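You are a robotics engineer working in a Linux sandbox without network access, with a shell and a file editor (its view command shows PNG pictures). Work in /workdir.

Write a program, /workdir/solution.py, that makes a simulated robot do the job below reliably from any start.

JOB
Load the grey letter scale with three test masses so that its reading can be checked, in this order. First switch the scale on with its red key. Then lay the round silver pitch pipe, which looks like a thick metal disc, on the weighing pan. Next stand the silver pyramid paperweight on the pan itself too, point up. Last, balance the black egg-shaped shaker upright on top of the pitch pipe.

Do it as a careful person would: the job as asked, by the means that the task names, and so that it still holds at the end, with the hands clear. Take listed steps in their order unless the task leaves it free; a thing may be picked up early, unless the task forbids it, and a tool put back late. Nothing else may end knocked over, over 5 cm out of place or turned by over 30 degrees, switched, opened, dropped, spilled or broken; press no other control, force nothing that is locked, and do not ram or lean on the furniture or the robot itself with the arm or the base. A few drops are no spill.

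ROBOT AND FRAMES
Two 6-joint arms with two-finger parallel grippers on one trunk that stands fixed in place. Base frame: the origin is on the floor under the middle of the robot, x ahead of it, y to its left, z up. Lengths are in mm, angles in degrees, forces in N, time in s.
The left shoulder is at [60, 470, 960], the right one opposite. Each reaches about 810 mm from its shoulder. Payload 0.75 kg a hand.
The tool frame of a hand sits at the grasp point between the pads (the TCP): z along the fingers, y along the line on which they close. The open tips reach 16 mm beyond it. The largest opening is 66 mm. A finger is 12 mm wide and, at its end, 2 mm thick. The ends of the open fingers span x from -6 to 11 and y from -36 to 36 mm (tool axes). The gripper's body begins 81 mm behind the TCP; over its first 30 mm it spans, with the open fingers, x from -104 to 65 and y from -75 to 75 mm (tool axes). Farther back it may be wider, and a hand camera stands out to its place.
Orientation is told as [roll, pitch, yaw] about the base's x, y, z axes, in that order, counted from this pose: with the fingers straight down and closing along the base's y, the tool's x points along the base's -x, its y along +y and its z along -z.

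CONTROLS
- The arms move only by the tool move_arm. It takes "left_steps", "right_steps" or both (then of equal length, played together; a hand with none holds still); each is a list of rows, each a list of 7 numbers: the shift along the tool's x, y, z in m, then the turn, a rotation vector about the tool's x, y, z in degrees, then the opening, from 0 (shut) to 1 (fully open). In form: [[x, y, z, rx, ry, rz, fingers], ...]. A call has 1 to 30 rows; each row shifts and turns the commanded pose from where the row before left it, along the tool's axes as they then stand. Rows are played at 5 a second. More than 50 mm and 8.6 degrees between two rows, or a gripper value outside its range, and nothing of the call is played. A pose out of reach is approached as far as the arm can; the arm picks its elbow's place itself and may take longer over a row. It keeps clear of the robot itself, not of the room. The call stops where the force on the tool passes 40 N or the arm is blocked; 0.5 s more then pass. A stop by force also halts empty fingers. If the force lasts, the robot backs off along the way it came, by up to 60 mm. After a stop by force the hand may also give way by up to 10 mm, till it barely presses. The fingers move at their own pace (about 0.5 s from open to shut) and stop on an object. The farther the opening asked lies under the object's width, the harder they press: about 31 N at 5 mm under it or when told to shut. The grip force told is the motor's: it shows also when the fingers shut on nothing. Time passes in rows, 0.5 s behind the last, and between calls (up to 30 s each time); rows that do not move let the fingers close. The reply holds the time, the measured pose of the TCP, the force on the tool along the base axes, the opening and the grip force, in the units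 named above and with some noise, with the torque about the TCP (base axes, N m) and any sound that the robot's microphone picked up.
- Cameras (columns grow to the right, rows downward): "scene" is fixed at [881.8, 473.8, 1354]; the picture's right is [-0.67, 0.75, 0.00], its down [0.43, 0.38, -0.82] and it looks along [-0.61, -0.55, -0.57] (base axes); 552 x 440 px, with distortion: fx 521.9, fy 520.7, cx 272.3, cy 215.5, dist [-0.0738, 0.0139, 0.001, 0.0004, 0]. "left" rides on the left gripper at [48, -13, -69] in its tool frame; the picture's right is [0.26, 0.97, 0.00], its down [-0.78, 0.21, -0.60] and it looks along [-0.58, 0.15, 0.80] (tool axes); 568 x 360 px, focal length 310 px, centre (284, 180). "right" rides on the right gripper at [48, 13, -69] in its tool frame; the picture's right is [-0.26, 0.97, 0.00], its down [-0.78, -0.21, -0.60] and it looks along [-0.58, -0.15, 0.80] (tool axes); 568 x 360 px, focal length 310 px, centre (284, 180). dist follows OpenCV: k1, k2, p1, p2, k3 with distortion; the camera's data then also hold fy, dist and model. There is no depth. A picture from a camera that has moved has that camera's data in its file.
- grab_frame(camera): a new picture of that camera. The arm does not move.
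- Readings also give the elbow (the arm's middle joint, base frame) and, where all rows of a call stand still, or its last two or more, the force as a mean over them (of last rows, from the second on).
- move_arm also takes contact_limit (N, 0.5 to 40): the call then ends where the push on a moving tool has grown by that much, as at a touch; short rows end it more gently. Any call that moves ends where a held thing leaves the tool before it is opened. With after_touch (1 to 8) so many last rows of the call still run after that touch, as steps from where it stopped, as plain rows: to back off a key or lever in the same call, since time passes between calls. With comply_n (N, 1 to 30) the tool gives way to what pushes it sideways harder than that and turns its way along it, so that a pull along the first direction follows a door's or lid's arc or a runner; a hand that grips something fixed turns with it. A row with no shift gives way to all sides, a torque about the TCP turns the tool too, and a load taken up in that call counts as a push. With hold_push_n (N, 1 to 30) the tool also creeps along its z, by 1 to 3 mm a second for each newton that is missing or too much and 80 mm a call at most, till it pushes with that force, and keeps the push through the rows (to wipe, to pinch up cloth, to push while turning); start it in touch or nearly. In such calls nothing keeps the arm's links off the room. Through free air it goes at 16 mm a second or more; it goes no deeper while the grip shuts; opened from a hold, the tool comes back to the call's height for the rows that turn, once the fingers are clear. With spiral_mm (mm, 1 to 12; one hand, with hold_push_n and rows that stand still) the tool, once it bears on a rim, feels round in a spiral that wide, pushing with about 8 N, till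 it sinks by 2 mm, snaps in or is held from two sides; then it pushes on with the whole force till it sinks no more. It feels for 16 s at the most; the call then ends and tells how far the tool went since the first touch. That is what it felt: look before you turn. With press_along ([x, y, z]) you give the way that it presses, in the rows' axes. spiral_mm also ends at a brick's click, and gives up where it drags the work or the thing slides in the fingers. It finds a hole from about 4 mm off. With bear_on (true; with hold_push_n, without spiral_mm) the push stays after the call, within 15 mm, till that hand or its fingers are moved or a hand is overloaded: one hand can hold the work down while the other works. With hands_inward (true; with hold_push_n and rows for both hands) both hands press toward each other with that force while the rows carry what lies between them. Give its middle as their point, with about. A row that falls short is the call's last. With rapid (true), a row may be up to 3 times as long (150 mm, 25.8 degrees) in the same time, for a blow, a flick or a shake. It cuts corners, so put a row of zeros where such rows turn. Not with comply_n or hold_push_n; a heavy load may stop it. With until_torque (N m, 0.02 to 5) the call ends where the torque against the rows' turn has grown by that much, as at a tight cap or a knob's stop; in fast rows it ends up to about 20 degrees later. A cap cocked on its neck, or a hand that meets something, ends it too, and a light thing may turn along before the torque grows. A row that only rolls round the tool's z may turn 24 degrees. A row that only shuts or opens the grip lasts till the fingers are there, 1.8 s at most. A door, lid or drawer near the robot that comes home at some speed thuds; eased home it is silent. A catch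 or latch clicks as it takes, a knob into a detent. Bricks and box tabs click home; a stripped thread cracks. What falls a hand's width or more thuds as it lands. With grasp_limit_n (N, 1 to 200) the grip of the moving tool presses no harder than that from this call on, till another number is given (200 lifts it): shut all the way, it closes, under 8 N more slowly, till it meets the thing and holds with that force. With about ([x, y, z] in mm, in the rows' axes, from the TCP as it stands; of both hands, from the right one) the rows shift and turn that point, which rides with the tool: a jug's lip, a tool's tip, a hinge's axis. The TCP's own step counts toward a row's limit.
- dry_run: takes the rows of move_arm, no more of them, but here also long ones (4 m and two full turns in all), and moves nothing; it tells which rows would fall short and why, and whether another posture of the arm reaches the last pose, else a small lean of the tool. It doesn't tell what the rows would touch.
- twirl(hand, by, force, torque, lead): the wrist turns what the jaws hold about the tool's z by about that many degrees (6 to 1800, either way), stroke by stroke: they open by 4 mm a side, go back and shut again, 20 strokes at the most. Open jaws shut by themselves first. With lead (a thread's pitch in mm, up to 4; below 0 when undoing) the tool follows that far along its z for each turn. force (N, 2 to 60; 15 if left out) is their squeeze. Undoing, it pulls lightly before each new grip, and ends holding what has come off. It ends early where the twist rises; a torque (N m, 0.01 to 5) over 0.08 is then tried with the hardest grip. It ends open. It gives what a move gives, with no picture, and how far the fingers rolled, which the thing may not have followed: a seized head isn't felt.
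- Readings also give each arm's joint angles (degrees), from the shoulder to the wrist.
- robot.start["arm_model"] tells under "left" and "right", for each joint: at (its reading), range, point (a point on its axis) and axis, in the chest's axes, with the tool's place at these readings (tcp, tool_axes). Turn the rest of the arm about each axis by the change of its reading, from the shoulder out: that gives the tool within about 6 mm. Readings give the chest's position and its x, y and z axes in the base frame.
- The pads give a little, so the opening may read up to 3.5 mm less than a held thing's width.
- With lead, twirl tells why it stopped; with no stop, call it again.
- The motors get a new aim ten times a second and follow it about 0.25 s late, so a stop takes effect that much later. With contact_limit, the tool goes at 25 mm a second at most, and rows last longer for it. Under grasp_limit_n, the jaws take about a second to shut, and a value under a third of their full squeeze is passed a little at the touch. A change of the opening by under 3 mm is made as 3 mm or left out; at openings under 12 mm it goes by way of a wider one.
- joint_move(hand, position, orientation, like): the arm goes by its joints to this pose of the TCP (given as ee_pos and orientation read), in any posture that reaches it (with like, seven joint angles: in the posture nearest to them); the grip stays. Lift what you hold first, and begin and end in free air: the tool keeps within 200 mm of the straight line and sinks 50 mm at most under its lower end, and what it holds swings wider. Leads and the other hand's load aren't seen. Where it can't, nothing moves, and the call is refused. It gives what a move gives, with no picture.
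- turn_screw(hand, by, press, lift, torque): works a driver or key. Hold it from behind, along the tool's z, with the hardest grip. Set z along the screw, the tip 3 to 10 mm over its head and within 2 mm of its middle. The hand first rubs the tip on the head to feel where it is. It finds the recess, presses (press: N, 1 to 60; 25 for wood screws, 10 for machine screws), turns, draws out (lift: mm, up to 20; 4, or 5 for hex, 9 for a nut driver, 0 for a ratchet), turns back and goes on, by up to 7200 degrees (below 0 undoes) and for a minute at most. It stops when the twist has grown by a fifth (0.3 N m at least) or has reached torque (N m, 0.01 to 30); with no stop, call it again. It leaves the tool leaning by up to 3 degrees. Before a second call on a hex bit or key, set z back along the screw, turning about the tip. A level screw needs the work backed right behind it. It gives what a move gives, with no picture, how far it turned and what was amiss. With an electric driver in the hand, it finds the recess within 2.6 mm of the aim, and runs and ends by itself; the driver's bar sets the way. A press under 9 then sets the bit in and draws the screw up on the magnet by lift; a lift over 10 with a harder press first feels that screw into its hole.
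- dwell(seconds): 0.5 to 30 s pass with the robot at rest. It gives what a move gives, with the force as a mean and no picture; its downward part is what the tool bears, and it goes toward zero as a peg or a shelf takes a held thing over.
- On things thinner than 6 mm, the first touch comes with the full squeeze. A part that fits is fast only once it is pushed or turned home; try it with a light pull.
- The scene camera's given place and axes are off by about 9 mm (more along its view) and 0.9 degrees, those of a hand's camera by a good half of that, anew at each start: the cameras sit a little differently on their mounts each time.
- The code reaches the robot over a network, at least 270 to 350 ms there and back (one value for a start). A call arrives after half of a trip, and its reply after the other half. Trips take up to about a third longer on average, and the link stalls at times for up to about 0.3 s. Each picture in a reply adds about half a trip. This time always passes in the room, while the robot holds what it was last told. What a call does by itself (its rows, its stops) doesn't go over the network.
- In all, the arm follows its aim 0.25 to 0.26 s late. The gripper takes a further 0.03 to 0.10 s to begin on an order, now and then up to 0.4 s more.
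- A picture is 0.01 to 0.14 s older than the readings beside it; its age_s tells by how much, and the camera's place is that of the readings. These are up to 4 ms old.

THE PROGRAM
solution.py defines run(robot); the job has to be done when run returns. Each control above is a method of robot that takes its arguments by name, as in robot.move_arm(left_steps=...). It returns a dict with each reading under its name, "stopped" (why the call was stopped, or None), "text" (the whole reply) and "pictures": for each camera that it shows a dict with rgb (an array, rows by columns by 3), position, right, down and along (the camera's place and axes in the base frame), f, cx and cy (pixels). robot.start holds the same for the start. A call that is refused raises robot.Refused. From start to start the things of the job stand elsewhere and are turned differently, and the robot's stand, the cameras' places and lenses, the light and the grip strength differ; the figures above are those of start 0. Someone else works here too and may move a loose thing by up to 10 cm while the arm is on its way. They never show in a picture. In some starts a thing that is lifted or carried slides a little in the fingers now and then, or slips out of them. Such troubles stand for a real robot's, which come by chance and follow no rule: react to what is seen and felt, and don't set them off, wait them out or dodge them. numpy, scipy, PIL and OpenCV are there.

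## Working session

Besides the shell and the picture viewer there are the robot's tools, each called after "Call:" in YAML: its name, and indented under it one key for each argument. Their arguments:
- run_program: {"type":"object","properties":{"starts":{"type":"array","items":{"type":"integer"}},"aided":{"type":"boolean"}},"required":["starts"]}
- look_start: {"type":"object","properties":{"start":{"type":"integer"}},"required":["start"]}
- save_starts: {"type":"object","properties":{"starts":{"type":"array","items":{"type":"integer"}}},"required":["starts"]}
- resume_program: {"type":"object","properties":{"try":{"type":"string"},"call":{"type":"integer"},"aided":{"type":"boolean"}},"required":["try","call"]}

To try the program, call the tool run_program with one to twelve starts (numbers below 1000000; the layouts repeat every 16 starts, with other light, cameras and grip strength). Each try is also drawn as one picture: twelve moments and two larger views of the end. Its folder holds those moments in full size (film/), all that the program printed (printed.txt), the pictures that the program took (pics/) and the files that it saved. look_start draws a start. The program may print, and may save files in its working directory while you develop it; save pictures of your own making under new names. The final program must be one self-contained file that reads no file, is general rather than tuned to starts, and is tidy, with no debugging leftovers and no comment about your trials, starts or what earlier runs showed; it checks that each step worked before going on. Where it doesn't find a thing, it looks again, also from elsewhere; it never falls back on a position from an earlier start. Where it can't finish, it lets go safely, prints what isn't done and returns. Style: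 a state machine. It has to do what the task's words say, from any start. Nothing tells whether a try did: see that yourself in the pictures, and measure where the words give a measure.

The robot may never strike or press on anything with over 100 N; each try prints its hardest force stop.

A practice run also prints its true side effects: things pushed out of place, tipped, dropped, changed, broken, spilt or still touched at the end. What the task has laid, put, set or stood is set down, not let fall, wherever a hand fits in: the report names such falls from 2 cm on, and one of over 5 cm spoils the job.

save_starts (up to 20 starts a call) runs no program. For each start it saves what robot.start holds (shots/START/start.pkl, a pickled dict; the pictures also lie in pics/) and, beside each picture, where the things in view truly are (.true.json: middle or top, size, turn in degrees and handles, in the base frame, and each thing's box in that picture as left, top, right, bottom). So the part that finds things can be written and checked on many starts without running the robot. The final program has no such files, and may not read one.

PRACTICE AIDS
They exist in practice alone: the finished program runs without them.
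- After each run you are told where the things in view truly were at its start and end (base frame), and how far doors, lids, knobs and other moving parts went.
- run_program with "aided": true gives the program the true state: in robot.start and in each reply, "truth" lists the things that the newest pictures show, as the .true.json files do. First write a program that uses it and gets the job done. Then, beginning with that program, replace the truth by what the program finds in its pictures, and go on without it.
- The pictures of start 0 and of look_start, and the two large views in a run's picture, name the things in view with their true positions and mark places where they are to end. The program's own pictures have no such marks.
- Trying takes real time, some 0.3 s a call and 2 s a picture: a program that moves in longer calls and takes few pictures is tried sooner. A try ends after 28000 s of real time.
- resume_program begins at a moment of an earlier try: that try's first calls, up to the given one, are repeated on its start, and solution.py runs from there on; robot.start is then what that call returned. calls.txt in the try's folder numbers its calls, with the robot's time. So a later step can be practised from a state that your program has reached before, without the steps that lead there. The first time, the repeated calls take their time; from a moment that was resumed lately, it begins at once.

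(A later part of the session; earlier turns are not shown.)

```bash
cd /workdir && cat src/a_head.py src/d_arm.py
```

```text
"""Switch the letter scale on and load it with the pitch pipe, the paperweight and the shaker.

The scene camera finds the scale and the things.  The working hand then calibrates its camera on
its own fingers and its joints on the scale, and takes every thing under that camera's eye.
Job at the end of the file is the state machine.  Lengths are in mm, angles in degrees, and poses
are 4 x 4 matrices in the base frame.
"""
from collections import namedtuple

import cv2
import numpy as np
from scipy.spatial.transform import Rotation

UP = np.array([0.0, 0.0, 1.0])
FLAT = np.array([1.0, 1.0, 0.0])
FINGERS_DOWN = np.diag([-1.0, 1.0, -1.0])


# ---------------------------------------------------------------------------- geometry

def frame(rotation=np.eye(3), origin=(0, 0, 0)):
    pose = np.eye(4)
    pose[:3, :3], pose[:3, 3] = rotation, origin
    return pose


def inverse(pose):
    return frame(pose[:3, :3].T, -pose[:3, :3].T @ pose[:3, 3])


def turn(vector):
    return cv2.Rodrigues(np.radians(np.asarray(vector, float)))[0]


def turn_vector(rotation):
    return Rotation.from_matrix(rotation).as_rotvec(degrees=True)


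def standing(origin, yaw=0.0):
    return frame(turn(yaw * UP), origin)


def apply(pose, points):
    return np.asarray(points) @ pose[:3, :3].T + pose[:3, 3]


def shifted(pose, by):
    return frame(pose[:3, :3], pose[:3, 3] + by)


def nudged(pose, change):
    """The pose shifted by change[:3] and turned about its own origin by change[3:]."""
    return frame(turn(change[3:6]) @ pose[:3, :3], pose[:3, 3] + change[:3])


def between(a, b, share):
    return nudged(a, share * np.r_[b[:3, 3] - a[:3, 3], turn_vector(b[:3, :3] @ a[:3, :3].T)])


def length(vectors):
    return np.linalg.norm(vectors, axis=-1)


def unit(vectors):
    return vectors / (length(vectors)[..., None] + 1e-9)


def heading(vector):
    return np.degrees(np.arctan2(vector[1], vector[0]))


def wrap(angle, period=360):
    return (angle + period / 2) % period - period / 2


def apart(a, b):
    """The level distance between two poses."""
    return length(a[:2, 3] - b[:2, 3])


def lean(pose):
    return np.degrees(np.arccos(np.clip(pose[2, 2], -1, 1)))


def ring(radius, z, count):
    angles = np.arange(count) * 2 * np.pi / count
    return np.c_[radius * np.cos(angles), radius * np.sin(angles), np.full(count, z)]


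def rectangle(x0, x1, y0, y1, z):
    return np.array([(x0, y0, z), (x1, y0, z), (x1, y1, z), (x0, y1, z)], float)


def grid(*axes):
    return np.stack(np.meshgrid(*axes, indexing="ij"), -1).reshape(-1, len(axes)).astype(float)


def ramp(value, low, high):
    return np.clip((value - low) / (high - low), 0, 1)


def robust_fit(residuals, guess, spread, tolerance=1.5, rounds=3):
    """Gauss-Newton with a Cauchy loss; each unknown is expected within its spread of zero."""
    spread = np.asarray(spread, float)
    x = np.array(guess, float)
    for _ in range(rounds):
        r = residuals(x)
        slopes = np.array([residuals(x + step) - r for step in 1e-3 * np.eye(len(x))]).T / 1e-3
        weighted = slopes.T / (1 + (r / tolerance) ** 2)
        x -= np.linalg.solve(weighted @ slopes + np.diag(spread ** -2),
                             weighted @ r + x / spread ** 2)
    return x


# ---------------------------------------------------------------------------- the arm

class Trouble(Exception):
    """A step did not work."""


def hand_axes(yaw, tilt):
    """Fingers that close level and lean by tilt from straight down toward the heading yaw."""
    return turn((0, 0, yaw)) @ turn((0, -tilt, 0)) @ FINGERS_DOWN


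class Arm:
    """One arm, moved by true poses: it allows for its joints' offsets, sag and friction."""
    JOINTS = [0, 1, 3, 4, 5, 6]
    SHOULDER, ELBOW, WRIST = 1, 2, 4
    # How far a joint's command has to lead it: always, and on top of that the way it moves.
    SAG = np.array([0, -1.15, -0.25, 0, -0.05, 0])
    FRICTION = np.array([0.2, 0.95, 0.45, 0.18, 0.35, 0.3])

    def __init__(self, robot, side):
        self.robot, self.side = robot, side
        model = robot.start["arm_model"][side]
        chest = frame(np.array(robot.start["chest axes"]).T, robot.start["chest position"])
        self.home = np.array(model["at"])[self.JOINTS]
        self.pivots = apply(chest, np.array(model["point"])[self.JOINTS])
        self.axes = unit(np.array(model["axis"])[self.JOINTS] @ chest[:3, :3].T)
        tool_axes = Rotation.from_matrix(chest[:3, :3] @ np.array(model["tool_axes"]).T)
        self.home_pose = frame(tool_axes.as_matrix(), apply(chest, model["tcp"]))
        self.shoulder, elbow, wrist = self.pivots[[self.SHOULDER, self.ELBOW, self.WRIST]]
        self.span = length(elbow - self.shoulder) + length(wrist - elbow)
        self.wrist = apply(inverse(self.home_pose), wrist)
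        self.offsets = np.zeros(9)  # of the six joints and of the tool
        self.sag, self.friction = self.SAG.copy(), self.FRICTION.copy()
        self.drift = np.zeros(6)  # the way each joint moved last, from -1 to 1
        self.command = None
        self.opening = 1.0
        self.read(robot.start)
        self.mount = inverse(self.read_pose) @ camera_pose(robot.start["pictures"][side])

    def chain(self, joints):
        """The tool's pose at these joint angles, and its Jacobian per degree."""
        link, axes, pivots = np.eye(4), [], []
        for axis, pivot, angle in zip(self.axes, self.pivots, joints - self.home):
            axes.append(link[:3, :3] @ axis)
            pivots.append(apply(link, pivot))
            rotation = turn(axis * angle)
            link = link @ frame(rotation, pivot - rotation @ pivot)
        pose = link @ self.home_pose
        return pose, np.c_[np.radians(np.cross(axes, pose[:3, 3] - pivots)), axes].T

    def solve(self, pose, joints):
        for _ in range(40):
            now, jacobian = self.chain(joints)
            miss = np.r_[pose[:3, 3] - now[:3, 3], turn_vector(pose[:3, :3] @ now[:3, :3].T)]
            if length(miss) < 1e-3:
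                return joints
            step = np.linalg.solve(jacobian.T @ jacobian + 1e-4 * np.eye(6), jacobian.T @ miss)
            joints = joints + step * min(1, 10 / np.abs(step).max())
        raise Trouble("a pose is out of reach")

    def true_pose(self, joints, offsets):
        return self.chain(joints + offsets[:6])[0] @ frame(origin=offsets[6:9])

    def joints_for(self, pose, near):
        bare = pose @ frame(origin=-self.offsets[6:])
        return self.solve(bare, near + self.offsets[:6]) - self.offsets[:6]

    @property
    def pose(self):
        return self.true_pose(self.joints, self.offsets)

    @property
    def tips(self):
        return apply(self.pose, TIPS)

    def spare_reach(self, pose):
        return self.span - length(apply(pose, self.wrist) - self.shoulder)

    def within_reach(self, pose, spare=22):
        """The pose, leaning outward about its finger tips as far as the reach demands."""
        tips = apply(pose, TIPS)
        outward = turn(np.cross(unit((tips - self.shoulder) * FLAT), UP))
        while self.spare_reach(pose) < spare and lean(pose) > 115:
            pose = frame(outward, tips - outward @ tips) @ pose
        return pose

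    def read(self, reply):
        angles = Rotation.from_euler("xyz", reply[f"{self.side}_orientation"], degrees=True)
        self.read_pose = frame(angles.as_matrix() @ FINGERS_DOWN, reply[f"{self.side}_ee_pos"])
        self.joints = np.array(reply[f"{self.side}_joint angles"])[self.JOINTS]
        if self.spare_reach(self.read_pose) > 3:  # the pose is told more finely than the joints
            self.joints = self.solve(self.read_pose, self.joints)
        self.gap = reply[f"{self.side}_finger_gap"]

    def anchor(self):
        """Command a known pose, for rows only count from the pose that was last commanded."""
        pose = shifted(self.read_pose, 15 * UP)
        angles = Rotation.from_matrix(pose[:3, :3] @ FINGERS_DOWN).as_euler("xyz", degrees=True)
        try:
            self.read(self.robot.joint_move(hand=self.side, position=pose[:3, 3].tolist(),
                                            orientation=angles.tolist()))
            self.command = pose
        except self.robot.Refused:
            self.command = self.chain(self.joints + self.sag)[0]
        self.drift[:] = 0

    def play(self, commands, rest=2):
        """Send commanded poses as rows, then stand still for some rows."""
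        rows = []
        for command in commands:
            step = inverse(self.command) @ command
            spin = turn_vector(step[:3, :3])
            count = int(max(length(step[:3, 3]) / 48, length(spin) / 8)) + 1
            rows += [[*(turn(-spin * i / count) @ step[:3, 3] / count / 1000).tolist(),
                      *(spin / count).tolist(), self.opening] for i in range(count)]
            self.command = command
        rows += [[0.0] * 6 + [self.opening]] * rest
        for first in range(0, len(rows), 30):
            reply = self.robot.move_arm(**{f"{self.side}_steps": rows[first:first + 30]})
            self.read(reply)
            if reply["stopped"]:
                self.anchor()
                raise Trouble(f"the arm was stopped ({reply['stopped']})")

    def move(self, *waypoints, speed=150):
        """Go through true poses on straight lines at a speed in mm/s."""
        commands, joints, last = [], self.joints, self.pose
        drift = self.drift
        for waypoint in waypoints:
            step = inverse(last) @ waypoint
            way = max(length(step[:3, 3]), 3 * length(turn_vector(step[:3, :3])))
            count = int(5 * way / speed) + 1
            for i in range(count):
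                pose = self.within_reach(between(last, waypoint, (i + 1) / count), 8)
                before, joints = joints, self.joints_for(pose, joints)
                drift = np.clip(drift + 20 * (joints - before), -1, 1)
                commands.append(self.chain(joints + self.sag + self.friction * drift)[0])
            last = waypoint
        self.drift = drift
        self.play(commands)

    def settle(self, *waypoints, speed=150, within=4.0):
        """Move through free air, and learn the shoulder's sag and friction from the miss."""
        goal = waypoints[-1]
        for _ in range(3):
            self.move(*waypoints, speed=speed)
            miss = self.pose[:3, 3] - goal[:3, 3]
            lag = np.degrees(miss[2] / length((goal[:3, 3] - self.shoulder) * FLAT))
            lag, way = np.clip(lag, -0.8, 0.8), self.drift[self.SHOULDER]
            if abs(way) == 1:
                self.sag[self.SHOULDER] = np.clip(self.sag[self.SHOULDER] + 0.55 * lag, -2.8, 0)
                self.friction[self.SHOULDER] = np.clip(
                    self.friction[self.SHOULDER] + 0.3 * lag * way, 0.2, 1.8)
            if length(miss) <= within:
                return
            waypoints, speed = (goal,), 60

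    def sink(self, depth):
        """Command the hand lower and return how far it really went."""
        before = self.tips[2]
        self.play([shifted(self.command, -depth * UP * share) for share in (0.5, 1)])
        return before - self.tips[2]

    def touch_down(self, limit):
        """Lower the hand in small steps till something bears it; False if nothing does."""
        start, held_back = self.tips[2], 0.0
        while start - self.tips[2] < limit:
            sunk = self.sink(3.0)
            held_back = held_back + 3.0 - sunk if sunk < 1.3 else 0.0
            if held_back > 3.5:
                return True
        return False

    def grip(self, opening):
        self.opening = opening
        self.play([], rest=4)

    def picture(self):
        return self.robot.grab_frame(camera=self.side)["pictures"][self.side]

    def view(self):
        view = View(self.picture(), self.pose @ self.mount)
        view.hide_fingers(self.mount, self.gap)
        return view

    def looking_at(self, point, distance, lowest, tilt=0, roll=0):
        """A pose, not under a height, from which a point shows just ahead of the finger tips."""
        sight = unit(TIPS + (6, 0, 0) - self.mount[:3, 3])
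        for tilt in range(tilt, 61):
            for farther in np.arange(distance, distance + 200, 10):
                origin = point
                for _ in range(3):
                    axes = hand_axes(heading(origin - self.shoulder), tilt) @ turn((0, 0, roll))
                    origin = point - axes @ (self.mount[:3, 3] + farther * sight)
                if origin[2] >= lowest:
                    break
            pose = frame(axes, origin)
            outreach = length((apply(pose, [self.wrist, TIPS]) - self.shoulder) * FLAT).min()
            if origin[2] >= lowest and self.spare_reach(pose) > 22 and outreach > 170:
                return pose
        return None
```

```bash
cd /workdir && cat src/e_plan.py src/f_job.py
```

```text
# ---------------------------------------------------------------------------- planning

Grasp = namedtuple("Grasp", "cost tilt pose")


def hand_balls(mount):
    """The open hand as balls (x, y, z, radius) in the tool frame."""
    finger = [(4, 35, 12, 5), (-2, 38, 0, 5), (9, 38, 0, 5), (-8, 43, -20, 9), (10, 43, -20, 9),
              (-15, 50, -45, 13), (12, 50, -45, 13), (-20, 57, -70, 16), (12, 57, -70, 16)]
    body = [(x, y, -97, 16) for x in (-25, 0, 25) for y in (12, 36, 60)]
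    body += [(x, 10, -97, 16) for x in (-88, -58, 48)]
    half = np.array(finger + body, float)
    return np.vstack([half, half * (1, -1, 1, 1), np.r_[apply(mount, (0, 0, -10)), 19]])


def mass_balls(shape):
    levels = np.arange(4, shape.height, 14)
    radii = np.interp(levels, shape.profile[:, 1], shape.profile[:, 0])
    middles = np.vstack([ring(r - 4, z, 12) for r, z in zip(radii, levels)])
    return np.c_[middles, np.full(len(middles), 4)]


def carried(pose, balls):
    return np.c_[apply(pose, balls[:, :3]), balls[:, 3]]


def distance_from(shape, pose, points):
    """About how far each point is from a shape."""
    own = apply(inverse(pose), points)
    if shape is SCALE:
        boxes = (((0, 0, -17), (85, 69, 17)), ((0, -94, -20), (85, 26, 13)))
        beyond = np.array([np.abs(own - middle) - half for middle, half in boxes])
        return (length(np.maximum(beyond, 0)) + np.minimum(beyond.max(-1), 0)).min(0)
    levels = np.linspace(0, shape.height, 10)
    radii = np.interp(levels, shape.profile[:, 1], shape.profile[:, 0])
    aside = np.maximum(length(own[:, :2])[:, None] - radii, 0)
    return np.hypot(aside, own[:, 2:] - levels).min(1)


def clearance(balls, obstacles):
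    return min(((distance_from(shape, pose, balls[:, :3]) - balls[:, 3]).min()
                for shape, pose in obstacles.items()), default=np.inf)


def crowding(room):
    """The cost of passing something this closely."""
    return 0.25 * max(18 - room, 0) ** 2


def grasp_pose(shape, foot, yaw, tilt):
    """The hand round the widest part of a mass that stands on a point."""
    level, floor = {PIPE: (7, 2.5), PAPERWEIGHT: (4, 0.5), SHAKER: (21.5, 10)}[shape]
    slant = np.radians(tilt)
    depth = (level - floor - 5 * np.sin(slant)) / np.cos(slant)
    axes = hand_axes(yaw, tilt)
    return frame(axes, foot + level * UP - axes @ (TIPS - depth * UP))


def drawn_back(pose, rise):
    """The pose drawn back along its fingers till it is higher by rise."""
    return shifted(pose, pose[:3, 2] * rise / pose[2, 2])


class Planner:
    """Chooses grasps, places on the pan and ways, by reach and by room round the hand."""
    TILTS = range(0, 52, 3)

    def __init__(self, arm):
        self.arm = arm
        self.hand = hand_balls(arm.mount)

    def pose_cost(self, pose, rise, obstacles):
        spare = self.arm.spare_reach(shifted(pose, rise * UP))
        if spare < 11:
            return np.inf
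        balls = np.vstack([carried(p, self.hand) for p in
                           (pose, drawn_back(pose, 25), drawn_back(pose, 50))])
        twist = wrap(heading(-pose[:3, 0]) - heading(pose[:3, 3] - self.arm.shoulder))
        return (0.03 * max(36 - spare, 0) ** 2 + 0.08 * abs(twist)
                + crowding(clearance(balls, obstacles)))

    def grasps(self, shape, foot, rise, obstacles, yaws=None):
        """For each tilt, the best grasp of a mass on a point."""
        outward = heading(foot - self.arm.shoulder)
        yaws = outward + np.arange(-90, 91, 15) if yaws is None else yaws
        best = []
        for tilt in self.TILTS:
            poses = [grasp_pose(shape, foot, yaw, tilt) for yaw in yaws
                     if abs(wrap(yaw - outward)) <= 105]
            costs = [self.pose_cost(pose, rise, obstacles) for pose in poses]
            best.append(Grasp(min(costs) + 0.5 * tilt, tilt, poses[int(np.argmin(costs))]))
        return best

    def pick_ups(self, shape, pose, rise, obstacles):
        flats = heading(pose[:3, 0]) + np.arange(15, 360, 30) if shape is PAPERWEIGHT else None
        return self.grasps(shape, pose[:3, 3], rise, obstacles, flats)

    def transfers(self, shape, pose, goal, obstacles):
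        """Grasps, the best first, whose tilt serves to pick a mass up and to set it on a goal."""
        picks = self.pick_ups(shape, pose, max(goal[2] - pose[2, 3], 0) + 15, obstacles)
        places = self.grasps(shape, goal, 15, obstacles)
        both = [pick._replace(cost=pick.cost + place.cost) for pick, place in zip(picks, places)]
        return sorted((grasp for grasp in both if grasp.cost < np.inf), key=lambda g: g.cost)

    def pan_spots(self, places, pipe_spot=None):
        """Spots for the pipe and the paperweight in the scale's frame, side by side on the pan."""
        scale = places[SCALE]
        spots = grid((-42, 42), (-22, 0, 22), [0])

        def cost(pair):
            pipe, weight = (standing(apply(scale, spot)) for spot in pair)
            total = 0.1 * (abs(pair[0][1]) + abs(pair[1][1])) + crowding(apart(pipe, weight) - 66)
            for shape, goal, obstacles in ((PIPE, pipe, {}), (PAPERWEIGHT, weight, {PIPE: pipe}),
                                           (SHAKER, shifted(pipe, PIPE.height * UP),
                                            {PAPERWEIGHT: weight})):
                total += min(g.cost for g in self.grasps(shape, goal[:3, 3], 15, obstacles))
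                total += 0.15 * apart(places.get(shape, goal), goal)
            return total

        return min(((a, b) for a in (spots if pipe_spot is None else [pipe_spot]) for b in spots
                    if a[0] * b[0] <= 0), key=cost)

    def set_down_pose(self, held, goal, obstacles):
        """The hand's pose that has the mass it holds as upright as can be on a goal."""
        now = self.arm.pose
        own = inverse(held)
        options = []
        for slant in (0, 2, 4, 7, 10, 14, 18):
            for twist in range(-90, 91, 10):
                yaw = heading(goal - self.arm.shoulder) + twist
                pose = standing(goal, yaw) @ frame(turn((0, -slant, 0))) @ standing(
                    (0, 0, 0), -heading(-own[:3, 0])) @ own
                options.append((self.pose_cost(pose, 15, obstacles) + 4 * slant
                                + 0.03 * abs(wrap(yaw - heading(-now[:3, 0]))), pose))
        cost, pose = min(options, key=lambda option: option[0])
        if cost == np.inf:
            raise Trouble("the place to set it down is out of reach")
        return pose

    def way(self, shape, held, start, end, obstacles):
        """Waypoints that carry a mass round what stands about, or else over it."""
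        balls = np.vstack([self.hand, carried(held, mass_balls(shape))])
        masses = {other: pose for other, pose in obstacles.items() if other is not SCALE}
        aside = np.cross(UP, unit((end[:3, 3] - start[:3, 3]) * FLAT))
        ways = [[shifted(between(start, end, share), aside * offset), end]
                for share in (0.1, 0.3, 0.5, 0.7, 0.9) for offset in range(-120, 121, 15)]
        ways += [[shifted(start, rise * UP), shifted(end, rise * UP), end] for rise in (25, 50, 85)]

        def cost(way):
            legs = list(zip([start] + way, way))
            poses = [between(a, b, share) for a, b in legs for share in np.linspace(0.1, 1, 10)]
            if min(self.arm.spare_reach(pose) for pose in way) < 9:
                return np.inf
            rooms = np.array([clearance(carried(pose, balls), masses) for pose in poses])
            return (sum(0.15 * length((b[:3, 3] - a[:3, 3]) * (1, 1, 3)) for a, b in legs)
                    + 3 * crowding(rooms.min()) + np.mean([crowding(room - 6) for room in rooms]))

        return min([[end]] + ways, key=cost)


# ---------------------------------------------------------------------------- the job

class Job:
    """The state machine.  Each state is a method that returns the next state."""
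    SURE, LIKELY = 0.68, 0.55  # scores of a match

    def __init__(self, robot):
        self.robot = robot
        self.arms = [Arm(robot, side) for side in ("left", "right")]
        self.arm = self.planner = None
        self.scene_pose = camera_pose(robot.start["pictures"]["scene"])
        self.places = {}
        self.spots = {}
        self.switched_on = False
        self.loaded = []
        self.mass = self.grasp = self.held = None

    @property
    def scale(self):
        return self.places[SCALE]

    @property
    def desk(self):
        return self.scale[2, 3] - SCALE.height

    def scene_view(self):
        return View(self.robot.grab_frame(camera="scene")["pictures"]["scene"], self.scene_pose)

    def obstacles(self):
        return {shape: pose for shape, pose in self.places.items() if shape is not self.mass}

    def safe_height(self):
        tops = [pose[2, 3] + shape.height for shape, pose in self.places.items()
                if shape is not SCALE]
        return max(tops + [self.desk + PAPERWEIGHT.height]) + 45

    def travel(self, *waypoints, within=8.0):
        """Take the empty hand up, over everything and down through the waypoints."""
        ends = [self.arm.within_reach(shifted(pose, max(self.safe_height() - pose[2, 3], 0) * UP))
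                for pose in (self.arm.pose, waypoints[0])]
        near = apart(self.arm.pose, waypoints[0]) < 25
        self.arm.settle(*([] if near else ends), *waypoints, within=within)

    def park(self, arm):
        outward = unit((arm.pose[:3, 3] - arm.shoulder) * FLAT)
        rest = frame(hand_axes(heading(outward), 0), arm.shoulder + 250 * outward + 150 * UP)
        arm.settle(arm.within_reach(shifted(arm.pose, 40 * UP)), rest, within=30)

    def beside_scale(self, points):
        return distance_from(SCALE, self.scale, points + 5 * UP) > 15

    def goal(self, shape):
        if shape is SHAKER:
            return apply(self.places[PIPE], PIPE.height * UP)
        return apply(self.scale, self.spots[shape])

    def find_scale(self):
        for arm in self.arms:
            arm.anchor()
            self.park(arm)
        heights = self.arms[0].shoulder[2] + np.arange(-300, 0, 12.0)
        view = self.scene_view()
        found = view.refine(SCALE, view.find_scale(heights).pose, (20, 20, 20, 0.7, 0.7, 5), 8)
        self.seen_scale = found.pose
        self.first_view = view
        self.places[SCALE] = standing(found.pose[:3, 3], heading(found.pose[:3, 0]))
        front = apply(self.scale, (-40, -90, 0))
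        self.arm = min(self.arms, key=lambda arm: length(front - arm.shoulder))
        return self.calibrate

    def calibrate(self):
        arm, shots = self.arm, []
        middle = apply(self.scale, (0, -25, 0))
        for distance, tilt, roll in ((330, -20, 0), (300, 0, 20), (250, -20, -20), (210, 0, -10), (210, -15, 15)):
            pose = arm.looking_at(middle, distance, self.safe_height() + 15, tilt, roll)
            if pose is not None:
                arm.settle(pose, within=20)
                shots.append((arm.picture(), arm.joints))
        mount = calibrate_mount([picture for picture, _ in shots], arm.mount, arm.gap)
        arm.mount = mount.pose
        sights = []
        for picture, joints in shots:
            view = View(picture, arm.true_pose(joints, arm.offsets) @ arm.mount)
            view.hide_fingers(arm.mount, arm.gap)
            found = view.find_scale(self.scale[2, 3] + np.arange(-48, 49, 6.0))
            for slack in (10, 4):
                found = view.refine(SCALE, found.pose, (20, 20, 20, 5, 5, 5), slack)
            note("scale", found.score)
            if found.score > 0.75:
                sights.append((view, joints, view.marks(SCALE.edges(found.pose, view.eye), 2)))

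        def scale_at(x):
            return nudged(self.scale, np.r_[x[9:12], 0, 0, x[12]])

        def misfits(x):
            points = apply(scale_at(x), SCALE.all_edges.points)
            return np.concatenate([view.misfit(points, marks, arm.true_pose(joints, x) @ arm.mount) / 3
                                   for view, joints, marks in sights])

        x = np.r_[arm.offsets, np.zeros(4)]
        for tolerance in (100, 3, 0.7):
            x = robust_fit(misfits, x, (0.8, 0.6, 0.8, 3, 2, 3, 1.5, 1.5, 1.5, 30, 30, 30, 3), tolerance)
        note("calib", mount.score, x, np.abs(misfits(x)).mean())
        arm.offsets, self.places[SCALE] = x[:9], scale_at(x)
        self.scene_pose = self.scale @ inverse(self.seen_scale) @ self.scene_pose
        self.planner = Planner(arm)
        view = self.first_view
        view.pose = self.scene_pose
        for shape in MASSES:
            found = view.find_mass(shape, apply(self.scale, -SCALE.height * UP), 400, self.beside_scale)
            note(shape.name, found.score, found.pose[:3, 3])
            self.places[shape] = found.pose
        self.spots[PIPE], self.spots[PAPERWEIGHT] = self.planner.pan_spots(self.places)
        note(self.spots.values())
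        return self.switch_on

    def read_display(self):
        point = apply(self.scale, SCALE.display.mean(0) + (25, 0, 0))
        self.travel(self.arm.looking_at(point, 190, self.safe_height(), -15))
        view = self.arm.view()
        found = view.refine(SCALE, self.scale, (3, 3, 1, 0.3, 0.3, 1), 4)
        note("display", found.score, found.pose[:3, 3] - self.scale[:3, 3], view.display_contrast(found.pose))
        return view.display_contrast(found.pose)

    def switch_on(self):
        arm = self.arm
        self.read_display()
        key = apply(self.scale, SCALE.key)
        axes = hand_axes(heading(key - arm.shoulder), 0)
        pose = arm.within_reach(frame(axes, key + 15 * UP - axes @ TIPS), 35)
        arm.opening = 0.0
        self.travel(pose, within=2.5)
        arm.view()
        arm.move(shifted(pose, -13 * UP), speed=30)
        for _ in range(9):
            arm.sink(3.0)
            note("key", arm.tips - key)
        arm.move(shifted(pose, 15 * UP), speed=60)
        arm.opening = 1.0
        self.read_display()
        return self.choose

    def choose(self):
        left = [shape for shape in MASSES if shape not in self.loaded]
        if not left:
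            self.park(self.arm)
            self.scene_view()
            return None
        self.mass = left[0]
        return self.approach

    def approach(self):
        arm, shape = self.arm, self.mass
        pose = self.places[shape]
        grasp = self.planner.transfers(shape, pose, self.goal(shape), self.obstacles())[0]
        note("grasp", shape.name, grasp.cost, grasp.tilt, heading(-grasp.pose[:3, 0]))
        over = drawn_back(grasp.pose, 85)
        self.travel(arm.within_reach(shifted(over, 25 * unit(over[:3, 0] * FLAT))))
        view = arm.view()
        self.scene_view()
        found = view.find_mass(shape, pose[:3, 3], 130, self.beside_scale)
        note("seen", found.score, found.pose[:3, 3] - pose[:3, 3])
        if found.score < self.LIKELY:
            raise Trouble("lost")
        self.places[shape] = found.pose
        if apart(found.pose, pose) > 15:
            return self.approach
        self.grasp = self.planner.transfers(shape, found.pose, self.goal(shape), self.obstacles())[0]
        return self.take

    def take(self):
        arm, shape = self.arm, self.mass
        yaw = heading(-self.grasp.pose[:3, 0])
        pose = self.grasp.pose
        for _ in range(4):
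            arm.settle(drawn_back(pose, 26), speed=80, within=5)
            found = arm.view().refine(shape, self.places[shape], (5, 5, 1.5, 0.01, 0.01, 5), 4)
            note("fine", found.score, found.pose[:3, 3] - self.places[shape][:3, 3])
            self.places[shape] = found.pose
            pose = grasp_pose(shape, found.pose[:3, 3], yaw, self.grasp.tilt)
            off = apply(inverse(pose), arm.tips)[1]
            note("off", off)
            if abs(off) < 1.2:
                break
        arm.move(drawn_back(pose, 6), pose, speed=30)
        note("down", arm.tips - apply(pose, TIPS))
        if shape is not SHAKER:
            note(arm.touch_down(12), arm.tips - apply(pose, TIPS))
        arm.view()
        arm.grip(0.0)
        note("gap", arm.gap, arm.tips - apply(pose, TIPS))
        found = arm.view().refine(shape, self.places[shape], (5, 5, 1.5, 0.5, 0.5, 5), 4)
        self.held = inverse(arm.pose) @ found.pose
        note("held", found.score, self.held[:3, 3], lean(found.pose))
        return self.carry

    def check_hold(self):
        arm = self.arm
        found = arm.view().refine(self.mass, arm.pose @ self.held, (3, 3, 3, 4, 4, 4), 4)
        held = inverse(arm.pose) @ found.pose
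        note("hold", arm.gap, found.score, held[:3, 3] - self.held[:3, 3], turn_vector(held[:3, :3] @ self.held[:3, :3].T), found.pose[:3, 3])
        if arm.gap < 40:
            raise Trouble("dropped")

    def carry(self):
        arm, shape = self.arm, self.mass
        goal = self.goal(shape)
        rise = goal[2] + 13 - (arm.pose @ self.held)[2, 3]
        start = shifted(arm.pose, rise * UP)
        arm.settle(start, speed=50)
        self.check_hold()
        end = self.planner.set_down_pose(self.held, goal, self.obstacles())
        way = self.planner.way(shape, self.held, start, shifted(end, 13 * UP), self.obstacles())
        arm.settle(*way, speed=70)
        self.check_hold()
        arm.move(end, speed=25)
        note("place", arm.pose[:3, 3] - end[:3, 3])
        note(arm.touch_down(12), arm.pose[:3, 3] - end[:3, 3])
        self.check_hold()
        self.places[shape] = standing(goal, heading((arm.pose @ self.held)[:3, 0]))
        arm.grip(1.0)
        note("open", arm.pose[:3, 3] - end[:3, 3])
        out = drawn_back(arm.pose, 85)
        arm.move(shifted(arm.pose, 6 * UP), arm.within_reach(out), speed=60)
        arm.settle(arm.within_reach(shifted(out, 25 * unit(out[:3, 0] * FLAT))), within=10)
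        found = arm.view().find_mass(shape, goal, 25, lambda points: True)
        note("placed", found.score, found.pose[:3, 3] - goal)
        self.places[shape] = found.pose
        self.loaded.append(shape)
        return self.choose

    def run(self):
        state = self.find_scale
        while state:
            state = state()


def run(robot):
    Job(robot).run()
```

```bash
cd /workdir && cat src/b_shapes.py src/c_view.py; cat dev.py util.py t_scene.py
```

```text
# ---------------------------------------------------------------------------- what things look like

# Points on a shape's edges, their tangents (anticlockwise as seen) and what lies inside each.
Edges = namedtuple("Edges", "points tangents inside")
ANY, BRIGHT, DARK, RED, METAL = range(5)
INWARD_COLOUR = unit(np.array([(0, 0, 0), (1, 1, 1), (-1, -1, -1), (0.85, -0.37, -0.37),
                               (-0.43, 0.17, 0.89)]))


def join(*parts):
    return Edges(*(np.concatenate(field) for field in zip(*parts)))


def line(a, b, count, inside):
    share = ((np.arange(count) + 1) / (count + 1))[:, None]
    return Edges(a + share * (b - a), np.tile(unit(b - a), (count, 1)), np.full(count, inside))


def polygon(corners, spacing, inside):
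    return join(*(line(a, b, max(1, round(length(b - a) / spacing)), inside)
                  for a, b in zip(corners, np.roll(corners, -1, 0))))


class Shape:
    """A rigid thing.  Its frame has z up and, for a test mass, the origin in the foot's middle."""
    yaws = (0,)

    def outline(self, eye):
        """The edges that show from a point, all in the shape's own frame."""
        return self.all_edges

    def edges(self, pose, eye):
        own = self.outline(apply(inverse(pose), eye))
        return Edges(apply(pose, own.points), own.tangents @ pose[:3, :3].T, own.inside)


class Scale(Shape):
    """The origin is in the middle of the pan's top, and the keys lie toward -y."""
    name = "letter scale"
    height = 33.0
    half_pan = np.array([85.0, 68.0])
    key = np.array([35.0, -95.0, -6.8])
    display = rectangle(-70, 10.2, -105.9, -83.6, -9.7)
    pan = rectangle(-84.8, 84.8, -67.6, 67.6, -0.3)
    all_edges = join(line(pan[0], pan[1], 16, BRIGHT), line(pan[1], pan[2], 13, ANY),
                     line(pan[2], pan[3], 16, ANY), line(pan[3], pan[0], 13, ANY),
                     polygon(display, 6, BRIGHT),
                     polygon(rectangle(25, 45, -104.1, -85.9, -6.8), 5, RED))


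class PitchPipe(Shape):
    """A metal disc with a label on its top."""
    name = "pitch pipe"
    radius, height = 30.0, 16.0
    profile = np.array([(30, 0), (30, 16)], float)
    yaws = range(0, 180, 15)
    all_edges = join(polygon(ring(29.7, 15.4, 40), 5, METAL),
                     polygon(rectangle(-15.5, 15.5, -6, 6, 16), 4, ANY))


class Paperweight(Shape):
    """A four-sided spire on a twelve-sided metal base."""
    name = "paperweight"
    radius, height = 28.0, 72.0
    profile = np.array([(28, 0), (28, 8), (24, 8.1), (3, 72)], float)
    yaws = range(0, 90, 6)
    all_edges = join(polygon(ring(27.8, 7.5, 12), 4, METAL), polygon(ring(24, 8, 4), 7, ANY),
                     *(line(a, b, 6, ANY) for a, b in zip(ring(24, 8, 4), ring(2.5, 72, 4))))

    def outline(self, eye):
        points = self.all_edges.points
        sight = points + np.arange(3, 80, 4)[:, None, None] * unit(eye - points)
        width = np.interp(sight[..., 2], (8, 72), (23.5, 2), left=0, right=0)
        shows = (np.abs(sight[..., :2]).sum(-1) >= width).all(0)
        return Edges(*(field[shows] for field in self.all_edges))


class Shaker(Shape):
    """A black egg with a flat foot, known by its silhouette."""
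    name = "shaker"
    radius, height = 27.5, 68.0
    profile = np.array([(16, 0), (27.2, 21.5), (19.5, 56), (11, 65), (0.5, 68)])
    skin = np.vstack([ring(r, z, 32) for r, z in profile])

    def outline(self, eye):
        ahead = unit(self.height / 2 * UP - eye)
        across = unit(np.cross(ahead, np.eye(3)[np.argmin(np.abs(ahead))]))
        rays = self.skin - eye
        seen = np.c_[rays @ across, rays @ np.cross(across, ahead)] / (rays @ ahead)[:, None]
        order = cv2.convexHull(1000 * seen.astype(np.float32), returnPoints=False).ravel()
        order = np.r_[order, order[0]]
        way = np.r_[0, np.cumsum(length(np.diff(seen[order], axis=0)))]
        at = np.interp((np.arange(48) + 0.5) / 48 * way[-1], way, np.arange(len(way)))
        a, b = self.skin[order[at.astype(int)]], self.skin[order[at.astype(int) + 1]]
        return Edges(a + (at % 1)[:, None] * (b - a), unit(b - a), np.full(len(at), DARK))


SCALE, PIPE, PAPERWEIGHT, SHAKER = Scale(), PitchPipe(), Paperweight(), Shaker()
MASSES = (PIPE, PAPERWEIGHT, SHAKER)

FULL_GAP = 66.0
TIPS = np.array([4.1, 0.0, 15.5])  # midway between the finger tips, in the tool frame


def finger_corners(gap, side):
    """A finger's silhouette in the tool frame: down its back, across its tip, up its face."""
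    corners = np.array([(17, 18.7, -23.6), (9, 2.1, 15.5), (9, -0.2, 15.5), (-0.7, -0.2, 15.5),
                        (-14.7, 3.7, -23.6)])
    return (corners + (0, gap / 2, 0)) * (1, side, 1)


def finger_edges(gap):
    parts = []
    for side in (-1, 1):
        corners = finger_corners(gap, side)
        parts += [line(*corners[i:i + 2][::side], count, DARK)
                  for i, count in ((0, 16), (2, 5), (3, 16))]
    return join(*parts)


# ---------------------------------------------------------------------------- pictures

Found = namedtuple("Found", "score pose")
EdgeMarks = namedtuple("EdgeMarks", "pixels normals weights")


def camera_pose(picture):
    axes = np.array([picture["right"], picture["down"], picture["along"]]).T
    return frame(Rotation.from_matrix(axes).as_matrix(), picture["position"])


def warmth(log_colour):
    """Log of red over blue: about 0.9 on wood and under 0.4 on anything grey."""
    return log_colour[..., 0] - log_colour[..., 2]


class View:
    """A picture with the pose of its camera; finds shapes in it by their edges."""

    def __init__(self, picture, pose):
        self.pose = pose
        self.focal = np.array([picture["f"], picture.get("fy", picture["f"])])
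        self.centre = np.array([picture["cx"], picture["cy"]]) - 0.5
        self.distortion = np.array(picture.get("dist", np.zeros(5)), float)
        self.image = cv2.GaussianBlur(np.asarray(picture["rgb"], np.float32), (0, 0), 0.8)
        self.free = np.zeros(self.image.shape[:2], np.float32)
        self.free[3:-3, 3:-3] = 1
        self._softened = {}

    @property
    def eye(self):
        return self.pose[:3, 3]

    def project(self, points, pose=None):
        own = apply(inverse(self.pose if pose is None else pose), points)
        flat = own[..., :2] / np.maximum(own[..., 2:], 1)
        if self.distortion.any():
            k1, k2, p1, p2, k3 = self.distortion
            x, y = flat[..., :1], flat[..., 1:]
            r = np.minimum(x * x + y * y, 1.5)
            flat = flat * (1 + r * (k1 + r * (k2 + r * k3))) + np.concatenate(
                [2 * p1 * x * y + p2 * (r + 2 * x * x), p1 * (r + 2 * y * y) + 2 * p2 * x * y], -1)
        return flat * self.focal + self.centre

    def point_at(self, pixel, z):
        flat = ((pixel - self.centre) / self.focal).reshape(1, 1, 2)
        flat = cv2.undistortPoints(flat, np.eye(3), self.distortion).ravel()
        ray = self.pose[:3, :3] @ np.r_[flat, 1]
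        return self.eye + ray * (z - self.eye[2]) / ray[2]

    def pixels_per_mm(self, point):
        return self.focal[0] / max((point - self.eye) @ self.pose[:3, 2], 70)

    @staticmethod
    def sample(image, pixels):
        flat = np.clip(pixels.reshape(-1, 2), -10, 10000).astype(np.float32)
        table = np.pad(flat, ((0, -len(flat) % 256), (0, 0))).reshape(-1, 256, 2)
        values = cv2.remap(image, table, None, cv2.INTER_LINEAR, borderMode=cv2.BORDER_REPLICATE)
        values = values.reshape((-1,) + image.shape[2:])[:len(flat)]
        return values.reshape(pixels.shape[:-1] + image.shape[2:])

    def hide(self, pixels, margin=4):
        hull = cv2.convexHull(np.clip(pixels, -1e4, 1e4).round().astype(np.int32))
        cv2.fillConvexPoly(self.free, hull, 0)
        cv2.polylines(self.free, [hull], True, 0, 2 * margin + 1)

    def hide_fingers(self, mount, gap):
        for side in (-1, 1):
            corners = self.project(finger_corners(gap, side), mount)
            corners[[0, 4]] += 6 * (corners[[0, 4]] - corners[[1, 3]])
            self.hide(corners)

    def share_in_sight(self, points):
        return self.sample(self.free, self.project(points)).mean(-1)

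    def inward(self, edges):
        along = unit(self.project(edges.points + 0.2 * edges.tangents) - self.project(edges.points))
        return np.stack([along[:, 1], -along[:, 0]], -1)

    def softened(self, probe):
        if probe not in self._softened:
            self._softened[probe] = np.log(cv2.GaussianBlur(self.image, (0, 0), 0.4 * probe) + 8)
        return self._softened[probe]

    def match(self, edges, shifts, slack):
        """How well, from 0 to 1, the edges show within slack (mm) of each shifted place."""
        probe = float(np.clip(round(slack * self.pixels_per_mm(edges.points.mean(0))), 1.5, 8))
        pixels, step = self.project(edges.points + shifts[:, None]), probe * self.inward(edges)
        inner, outer = (self.sample(self.softened(probe), pixels + s) for s in (step, -step))
        change = inner - outer
        lighter = change.mean(-1)
        differs = ramp(length(change), 0.07, 0.4)
        greyer = ramp(-warmth(change), 0.05, 0.25)
        metal = np.maximum(greyer, differs * ramp(warmth(outer), 0.65, 0.45))
        evidence = np.choose(edges.inside, [
            differs, ramp(lighter, 0.05, 0.35),
            ramp(-lighter, 0.05, 0.4) * ramp(inner.mean(-1), np.log(110), np.log(75)),
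            ramp(change[..., 0] - change[..., 1], 0.05, 0.35),
            metal * ramp(warmth(inner), 0.75, 0.55)])
        free = self.sample(self.free, pixels)
        return (evidence * free).sum(-1) / np.maximum(free.sum(-1), 0.6 * len(edges.points))

    def marks(self, edges, reach):
        """Where the picture has each edge, within reach (pixels) of where it is expected."""
        pixels, normals = self.project(edges.points), self.inward(edges)
        offsets = np.arange(-round(2 * reach) - 3, round(2 * reach) + 4) / 2
        profile = self.sample(self.image, pixels[:, None] + offsets[:, None] * normals[:, None])
        slope = profile[:, 2:] - profile[:, :-2]
        on_grey = warmth(np.log(profile[:, 0] + 8)) < 0.5
        unsigned = (edges.inside == ANY) | ((edges.inside == METAL) & on_grey)
        rise = np.where(unsigned[:, None], length(slope),
                        np.einsum("ijk,ik->ij", slope, INWARD_COLOUR[edges.inside]))
        before, here, after, offsets = rise[:, :-2], rise[:, 1:-1], rise[:, 2:], offsets[2:-2]
        peaks = np.maximum(here, 0) * (here >= before) * (here >= after)
        best = np.arange(len(pixels)), np.argmax(peaks * np.exp(-0.5 * (offsets / reach) ** 2), 1)
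        bend = np.minimum(before[best] - 2 * here[best] + after[best], -1e-6)
        offset = offsets[best[1]] + np.clip((before[best] - after[best]) / (4 * bend), -0.5, 0.5)
        found = pixels + offset[:, None] * normals
        free = self.sample(self.free, pixels) * self.sample(self.free, found)
        return EdgeMarks(found, normals, ramp(peaks[best], 2, 9) * free)

    def misfit(self, points, marks, pose=None):
        """The weighted distances of points from their marks, in units of a mark's precision."""
        away = ((self.project(points, pose) - marks.pixels) * marks.normals).sum(-1)
        return away * marks.weights / 0.5

    def refine(self, shape, pose, spread, slack=2.5):
        """Fit a shape's pose to the picture; spread tells how far each of its six ways may give."""
        change = np.zeros(6)
        for share in (1, 0.6, 0.35):
            now = nudged(pose, change)
            edges = shape.edges(now, self.eye)
            marks = self.marks(edges, max(share * slack * self.pixels_per_mm(now[:3, 3]), 1.5))
            own = apply(inverse(now), edges.points)
            change = robust_fit(lambda x: self.misfit(apply(nudged(pose, x), own), marks),
                                change, spread, tolerance=4 * share, rounds=2)
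        pose = nudged(pose, change)
        return Found(self.judge(shape, pose), pose)

    def judge(self, shape, pose):
        """From 0 to 1: whether the shape's edges are there, and exactly in their place."""
        edges = shape.edges(pose, self.eye)
        room = 0.7 + 0.5 * self.pixels_per_mm(pose[:3, 3])
        marks, pixels = self.marks(edges, 2.5 * room), self.project(edges.points)
        exact = marks.weights * ramp(length(marks.pixels - pixels), 1.5 * room, 0.7 * room)
        in_sight = max(self.share_in_sight(edges.points), 0.6)
        return float(np.sqrt(self.match(edges, np.zeros((1, 3)), 1.5)[0] * exact.mean() / in_sight))

    def best_of(self, shape, poses, shifts, slack):
        scores = np.array([self.match(shape.edges(pose, self.eye), shifts, slack)
                           for pose in poses])
        i, j = np.unravel_index(scores.argmax(), scores.shape)
        return Found(scores[i, j], shifted(poses[i], shifts[j]))

    def find_mass(self, shape, around, radius, allowed):
        """The best upright match on the level of a point, among the allowed places near it."""
        tile = 40.0
        steps = np.arange(-tile / 2, tile / 2, 2.0)
        shifts = grid(steps, steps, [0])
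        count = np.ceil(radius / tile - 0.5)
        places, scores = [np.zeros((0, 3))], [np.zeros(0)]
        for middle in around + tile * grid(*[np.arange(-count, count + 1)] * 2, [0]):
            wanted = allowed(middle + shifts) & (length(middle + shifts - around) <= radius)
            if wanted.any() and self.share_in_sight(middle + 2 * shifts[::7]) > 0:
                edges = shape.edges(standing(middle), self.eye)
                rim = Edges(*(field[edges.inside != ANY] for field in edges))
                places.append(middle + shifts[wanted])
                scores.append(self.match(rim, shifts[wanted], 2.2))
        places, scores = np.concatenate(places), np.concatenate(scores)
        best = Found(0.0, standing(around))
        for _ in range(8):
            if not len(scores) or scores.max() < max(0.3, best.score - 0.25):
                break
            place = places[scores.argmax()]
            scores[length(places - place) < 9] = 0
            guess = self.best_of(shape, [standing(place, yaw) for yaw in shape.yaws],
                                 grid(*[(-1.5, 0, 1.5)] * 2, [0]), 1.8).pose
            best = max(best, self.refine(shape, guess, (5, 5, 0.6, 0.01, 0.01, 10)),
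                       key=lambda found: found.score)
        return best

    def find_scale(self, heights):
        """Try every red spot as the scale's key, at every height and turn."""
        colour = np.log(self.image + 8)
        red = ((colour[..., 0] - colour[..., 1] > 0.5) & (colour[..., 1] - colour[..., 2] < 0.4)
               & (self.image[..., 0] > 60))
        red = cv2.morphologyEx(red.astype(np.uint8), cv2.MORPH_CLOSE, np.ones((5, 5)))
        _, _, stats, middles = cv2.connectedComponentsWithStats(red)
        best = Found(0.0, np.eye(4))
        for area, pixel in zip(stats[1:, cv2.CC_STAT_AREA], middles[1:]):
            keys = np.array([self.point_at(pixel, z + SCALE.key[2]) for z in heights])
            key = keys.mean(0)
            if area < 12 or not 60 < area / self.pixels_per_mm(key) ** 2 < 1100:
                continue
            poses = [standing(key, yaw) @ frame(origin=-SCALE.key) for yaw in range(0, 360, 3)]
            best = max(best, self.best_of(SCALE, poses, keys - key, 5),
                       key=lambda found: found.score)
        return best

    def display_contrast(self, scale):
        """How much darker the darkest marks on the display are than it, or None if hidden."""
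        low, high = SCALE.display[0] + (4, 4, 0), SCALE.display[2] - (4, 4, 0)
        xs, ys = np.arange(low[0], high[0], 0.5), np.arange(low[1], high[1], 0.5)
        points = apply(scale, grid(xs, ys, [low[2]]))
        if self.share_in_sight(points) < 0.99:
            return None
        grey = np.log(self.sample(self.image, self.project(points)).mean(-1) + 8)
        marks = cv2.morphologyEx(grey.reshape(len(xs), len(ys)), cv2.MORPH_BLACKHAT,
                                 np.ones((13, 13)))
        return float(np.percentile(marks, 98))


def calibrate_mount(pictures, mount, gap):
    """The hand camera's true pose in the tool frame, from where it sees the open fingers."""
    views = [View(picture, mount) for picture in pictures]
    mean = View({**pictures[0], "rgb": np.mean([view.image for view in views], 0)}, mount)
    edges = finger_edges(gap)
    shifts = grid(*[np.arange(-21, 21.1, 1.5)] * 3)
    change = np.r_[-shifts[mean.match(edges, shifts, 1.2).argmax()], 0, 0, 0]
    for reach in (6, 4, 2.5, 2):
        for view in views:
            view.pose = nudged(mount, change)
        marks = [view.marks(edges, reach) for view in views]
        change = robust_fit(
            lambda x: np.concatenate([mean.misfit(edges.points, m, nudged(mount, x))
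                                      for m in marks]),
            change, (5, 5, 5, 0.25, 0.25, 0.25), tolerance=reach / 2)
    mean.pose = nudged(mount, change)
    return Found(mean.match(edges, np.zeros((1, 3)), 0.8)[0], mean.pose)


import json,pickle,time,sys,glob
from util import *
exec(''.join(open(n).read() for n in sorted(glob.glob('src/*.py'))))
np.set_printoptions(linewidth=200,suppress=True,precision=2)
NAMES={PIPE:'pitch pipe',PAPERWEIGHT:'pyramid paperweight',SHAKER:'tall hand shaker'}
def truth_pose(T,sh):
    if sh is SCALE: t=T['letter scale weighing pan']; return standing(t['top'],t['yaw'])
    t=T[NAMES[sh]]; return standing(np.r_[t['centre'][:2],t['foot_top_z'][0]],t['yaw'])
def overlay(v,sh,pose,S=280,mm=50):
    c=apply(pose,[0,0,sh.height*.4]); k=S/2/(mm*v.pixels_per_mm(c)); u=v.project(c)
    A=np.array([[k,0,S/2-k*u[0]],[0,k,S/2-k*u[1]]]); im=cv2.warpAffine(v.image,A,(S,S),flags=cv2.INTER_CUBIC)
    im=(255*(np.clip(im,0,255)/255)**.7).astype(np.uint8)
    for p in v.project(sh.edges(pose,v.eye).points): cv2.circle(im,tuple(((A@np.r_[p,1])*16).round().astype(int)),14,(0,255,0),-1,cv2.LINE_AA,4)
    return im
def scene_view(s):
    d=pickle.load(open(f'shots/{s}/start.pkl','rb')); T={t['name']:t for t in json.load(open(f'shots/{s}/pics/000_scene.true.json'))['things']}
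    p=d['pictures']['scene']; v=View(p,camera_pose(p))
    f=v.refine(SCALE,v.find_scale(np.arange(700,950,12.)).pose,(20,20,20,.7,.7,5),8); S=truth_pose(T,SCALE)
    v.pose=S@inverse(f.pose)@v.pose
    return v,T
import pickle,cv2,numpy as np
def load(run): return pickle.load(open(f'runs/{run}/log.pkl','rb'))
def sheet(ims,cols,name='tmp/a.png',scale=1.0,labels=None):
    out=[]
    H=max(i.shape[0] for i in ims); W=max(i.shape[1] for i in ims)
    for k,im in enumerate(ims):
        if im.ndim==2: im=np.dstack([im]*3)
        b=np.zeros((H,W,3),np.uint8); b[:im.shape[0],:im.shape[1]]=np.clip(im,0,255)
        if scale!=1: b=cv2.resize(b,None,fx=scale,fy=scale,interpolation=cv2.INTER_CUBIC if scale>1 else cv2.INTER_AREA)
        cv2.putText(b,str(labels[k] if labels is not None else k),(3,14),0,.5,(0,255,255),1); out.append(b)
    while len(out)%cols: out.append(out[0]*0)
    cv2.imwrite(name,np.vstack([np.hstack(out[i:i+cols]) for i in range(0,len(out),cols)])[...,::-1])
def plot(series,name='tmp/a.png',W=1600,H=170):
    ims=[]; cols=[(0,0,0),(0,0,255),(255,0,0),(0,160,0)]
    for title,ys in series:
        im=np.full((H,W,3),255,np.uint8); lo=min(np.min(y) for y in ys); hi=max(np.max(y) for y in ys)+1e-9
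        Y=lambda v:(H-8-(np.asarray(v)-lo)/(hi-lo)*(H-16))
        cv2.line(im,(0,int(Y(0))),(W,int(Y(0))),(200,200,200))
        for y,c in zip(ys,cols):
            pts=np.c_[np.linspace(60,W-5,len(y)),Y(y)].astype(np.int32); cv2.polylines(im,[pts],False,c,1,cv2.LINE_AA)
            for p in pts: cv2.circle(im,tuple(map(int,p)),2,c,-1)
        for t,yy in (('%.2f'%hi,14),(title,H//2),('%.2f'%lo,H-4)): cv2.putText(im,t,(2,yy),0,.45,(0,0,0))
        im[-1]=0; ims.append(im)
    cv2.imwrite(name,np.vstack(ims))
import json,pickle,time,sys
exec(''.join(open(f'src/{n}.py').read() for n in ('a_head','b_shapes','c_view')))
np.set_printoptions(linewidth=200,suppress=True,precision=1)
NAMES={PIPE:'pitch pipe',PAPERWEIGHT:'pyramid paperweight',SHAKER:'tall hand shaker'}
for s in range(int(sys.argv[1]),int(sys.argv[2])):
    d=pickle.load(open(f'shots/{s}/start.pkl','rb')); T={t['name']:t for t in json.load(open(f'shots/{s}/pics/000_scene.true.json'))['things']}
    p=d['pictures']['scene']; v=View(p,camera_pose(p)); t0=time.time()
    f0=v.find_scale(np.arange(700,950,12.)); f=v.refine(SCALE,f0.pose,(20,20,20,.7,.7,5),8)
    pan=T['letter scale weighing pan']; S=standing(pan['top'],pan['yaw'])
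    o='%2d %.2f %.2f %s'%(s,f0.score,f.score,np.round(f.pose[:3,3]-S[:3,3]).astype(int))
    v.pose=S@inverse(f.pose)@v.pose
    c=S[:3,3]-33*UP
    def off(P):
        l=apply(inverse(S),P); return (abs(l[:,0])>100)|(abs(l[:,1]+25)>110)
    for sh in MASSES:
        t=T[NAMES[sh]]; tp=np.r_[t['centre'][:2],t['foot_top_z'][0]]
        a=v.find_mass(sh,c,400,off); b=v.find_mass(sh,c,400,lambda P:off(P)&(length(P-tp)>30))
        o+=' | %.2f %.2f e%4.1f z%4.1f y%3.0f %-11s'%(a.score,b.score,length((a.pose[:3,3]-tp)[:2]),a.pose[2,3]-tp[2],wrap(heading(a.pose[:3,0])-t['yaw'],90)*(sh!=SHAKER),apply(inverse(S),b.pose[:3,3])[:2].round().astype(int))
    print(o,'%.0fs'%(time.time()-t0),flush=True)
```

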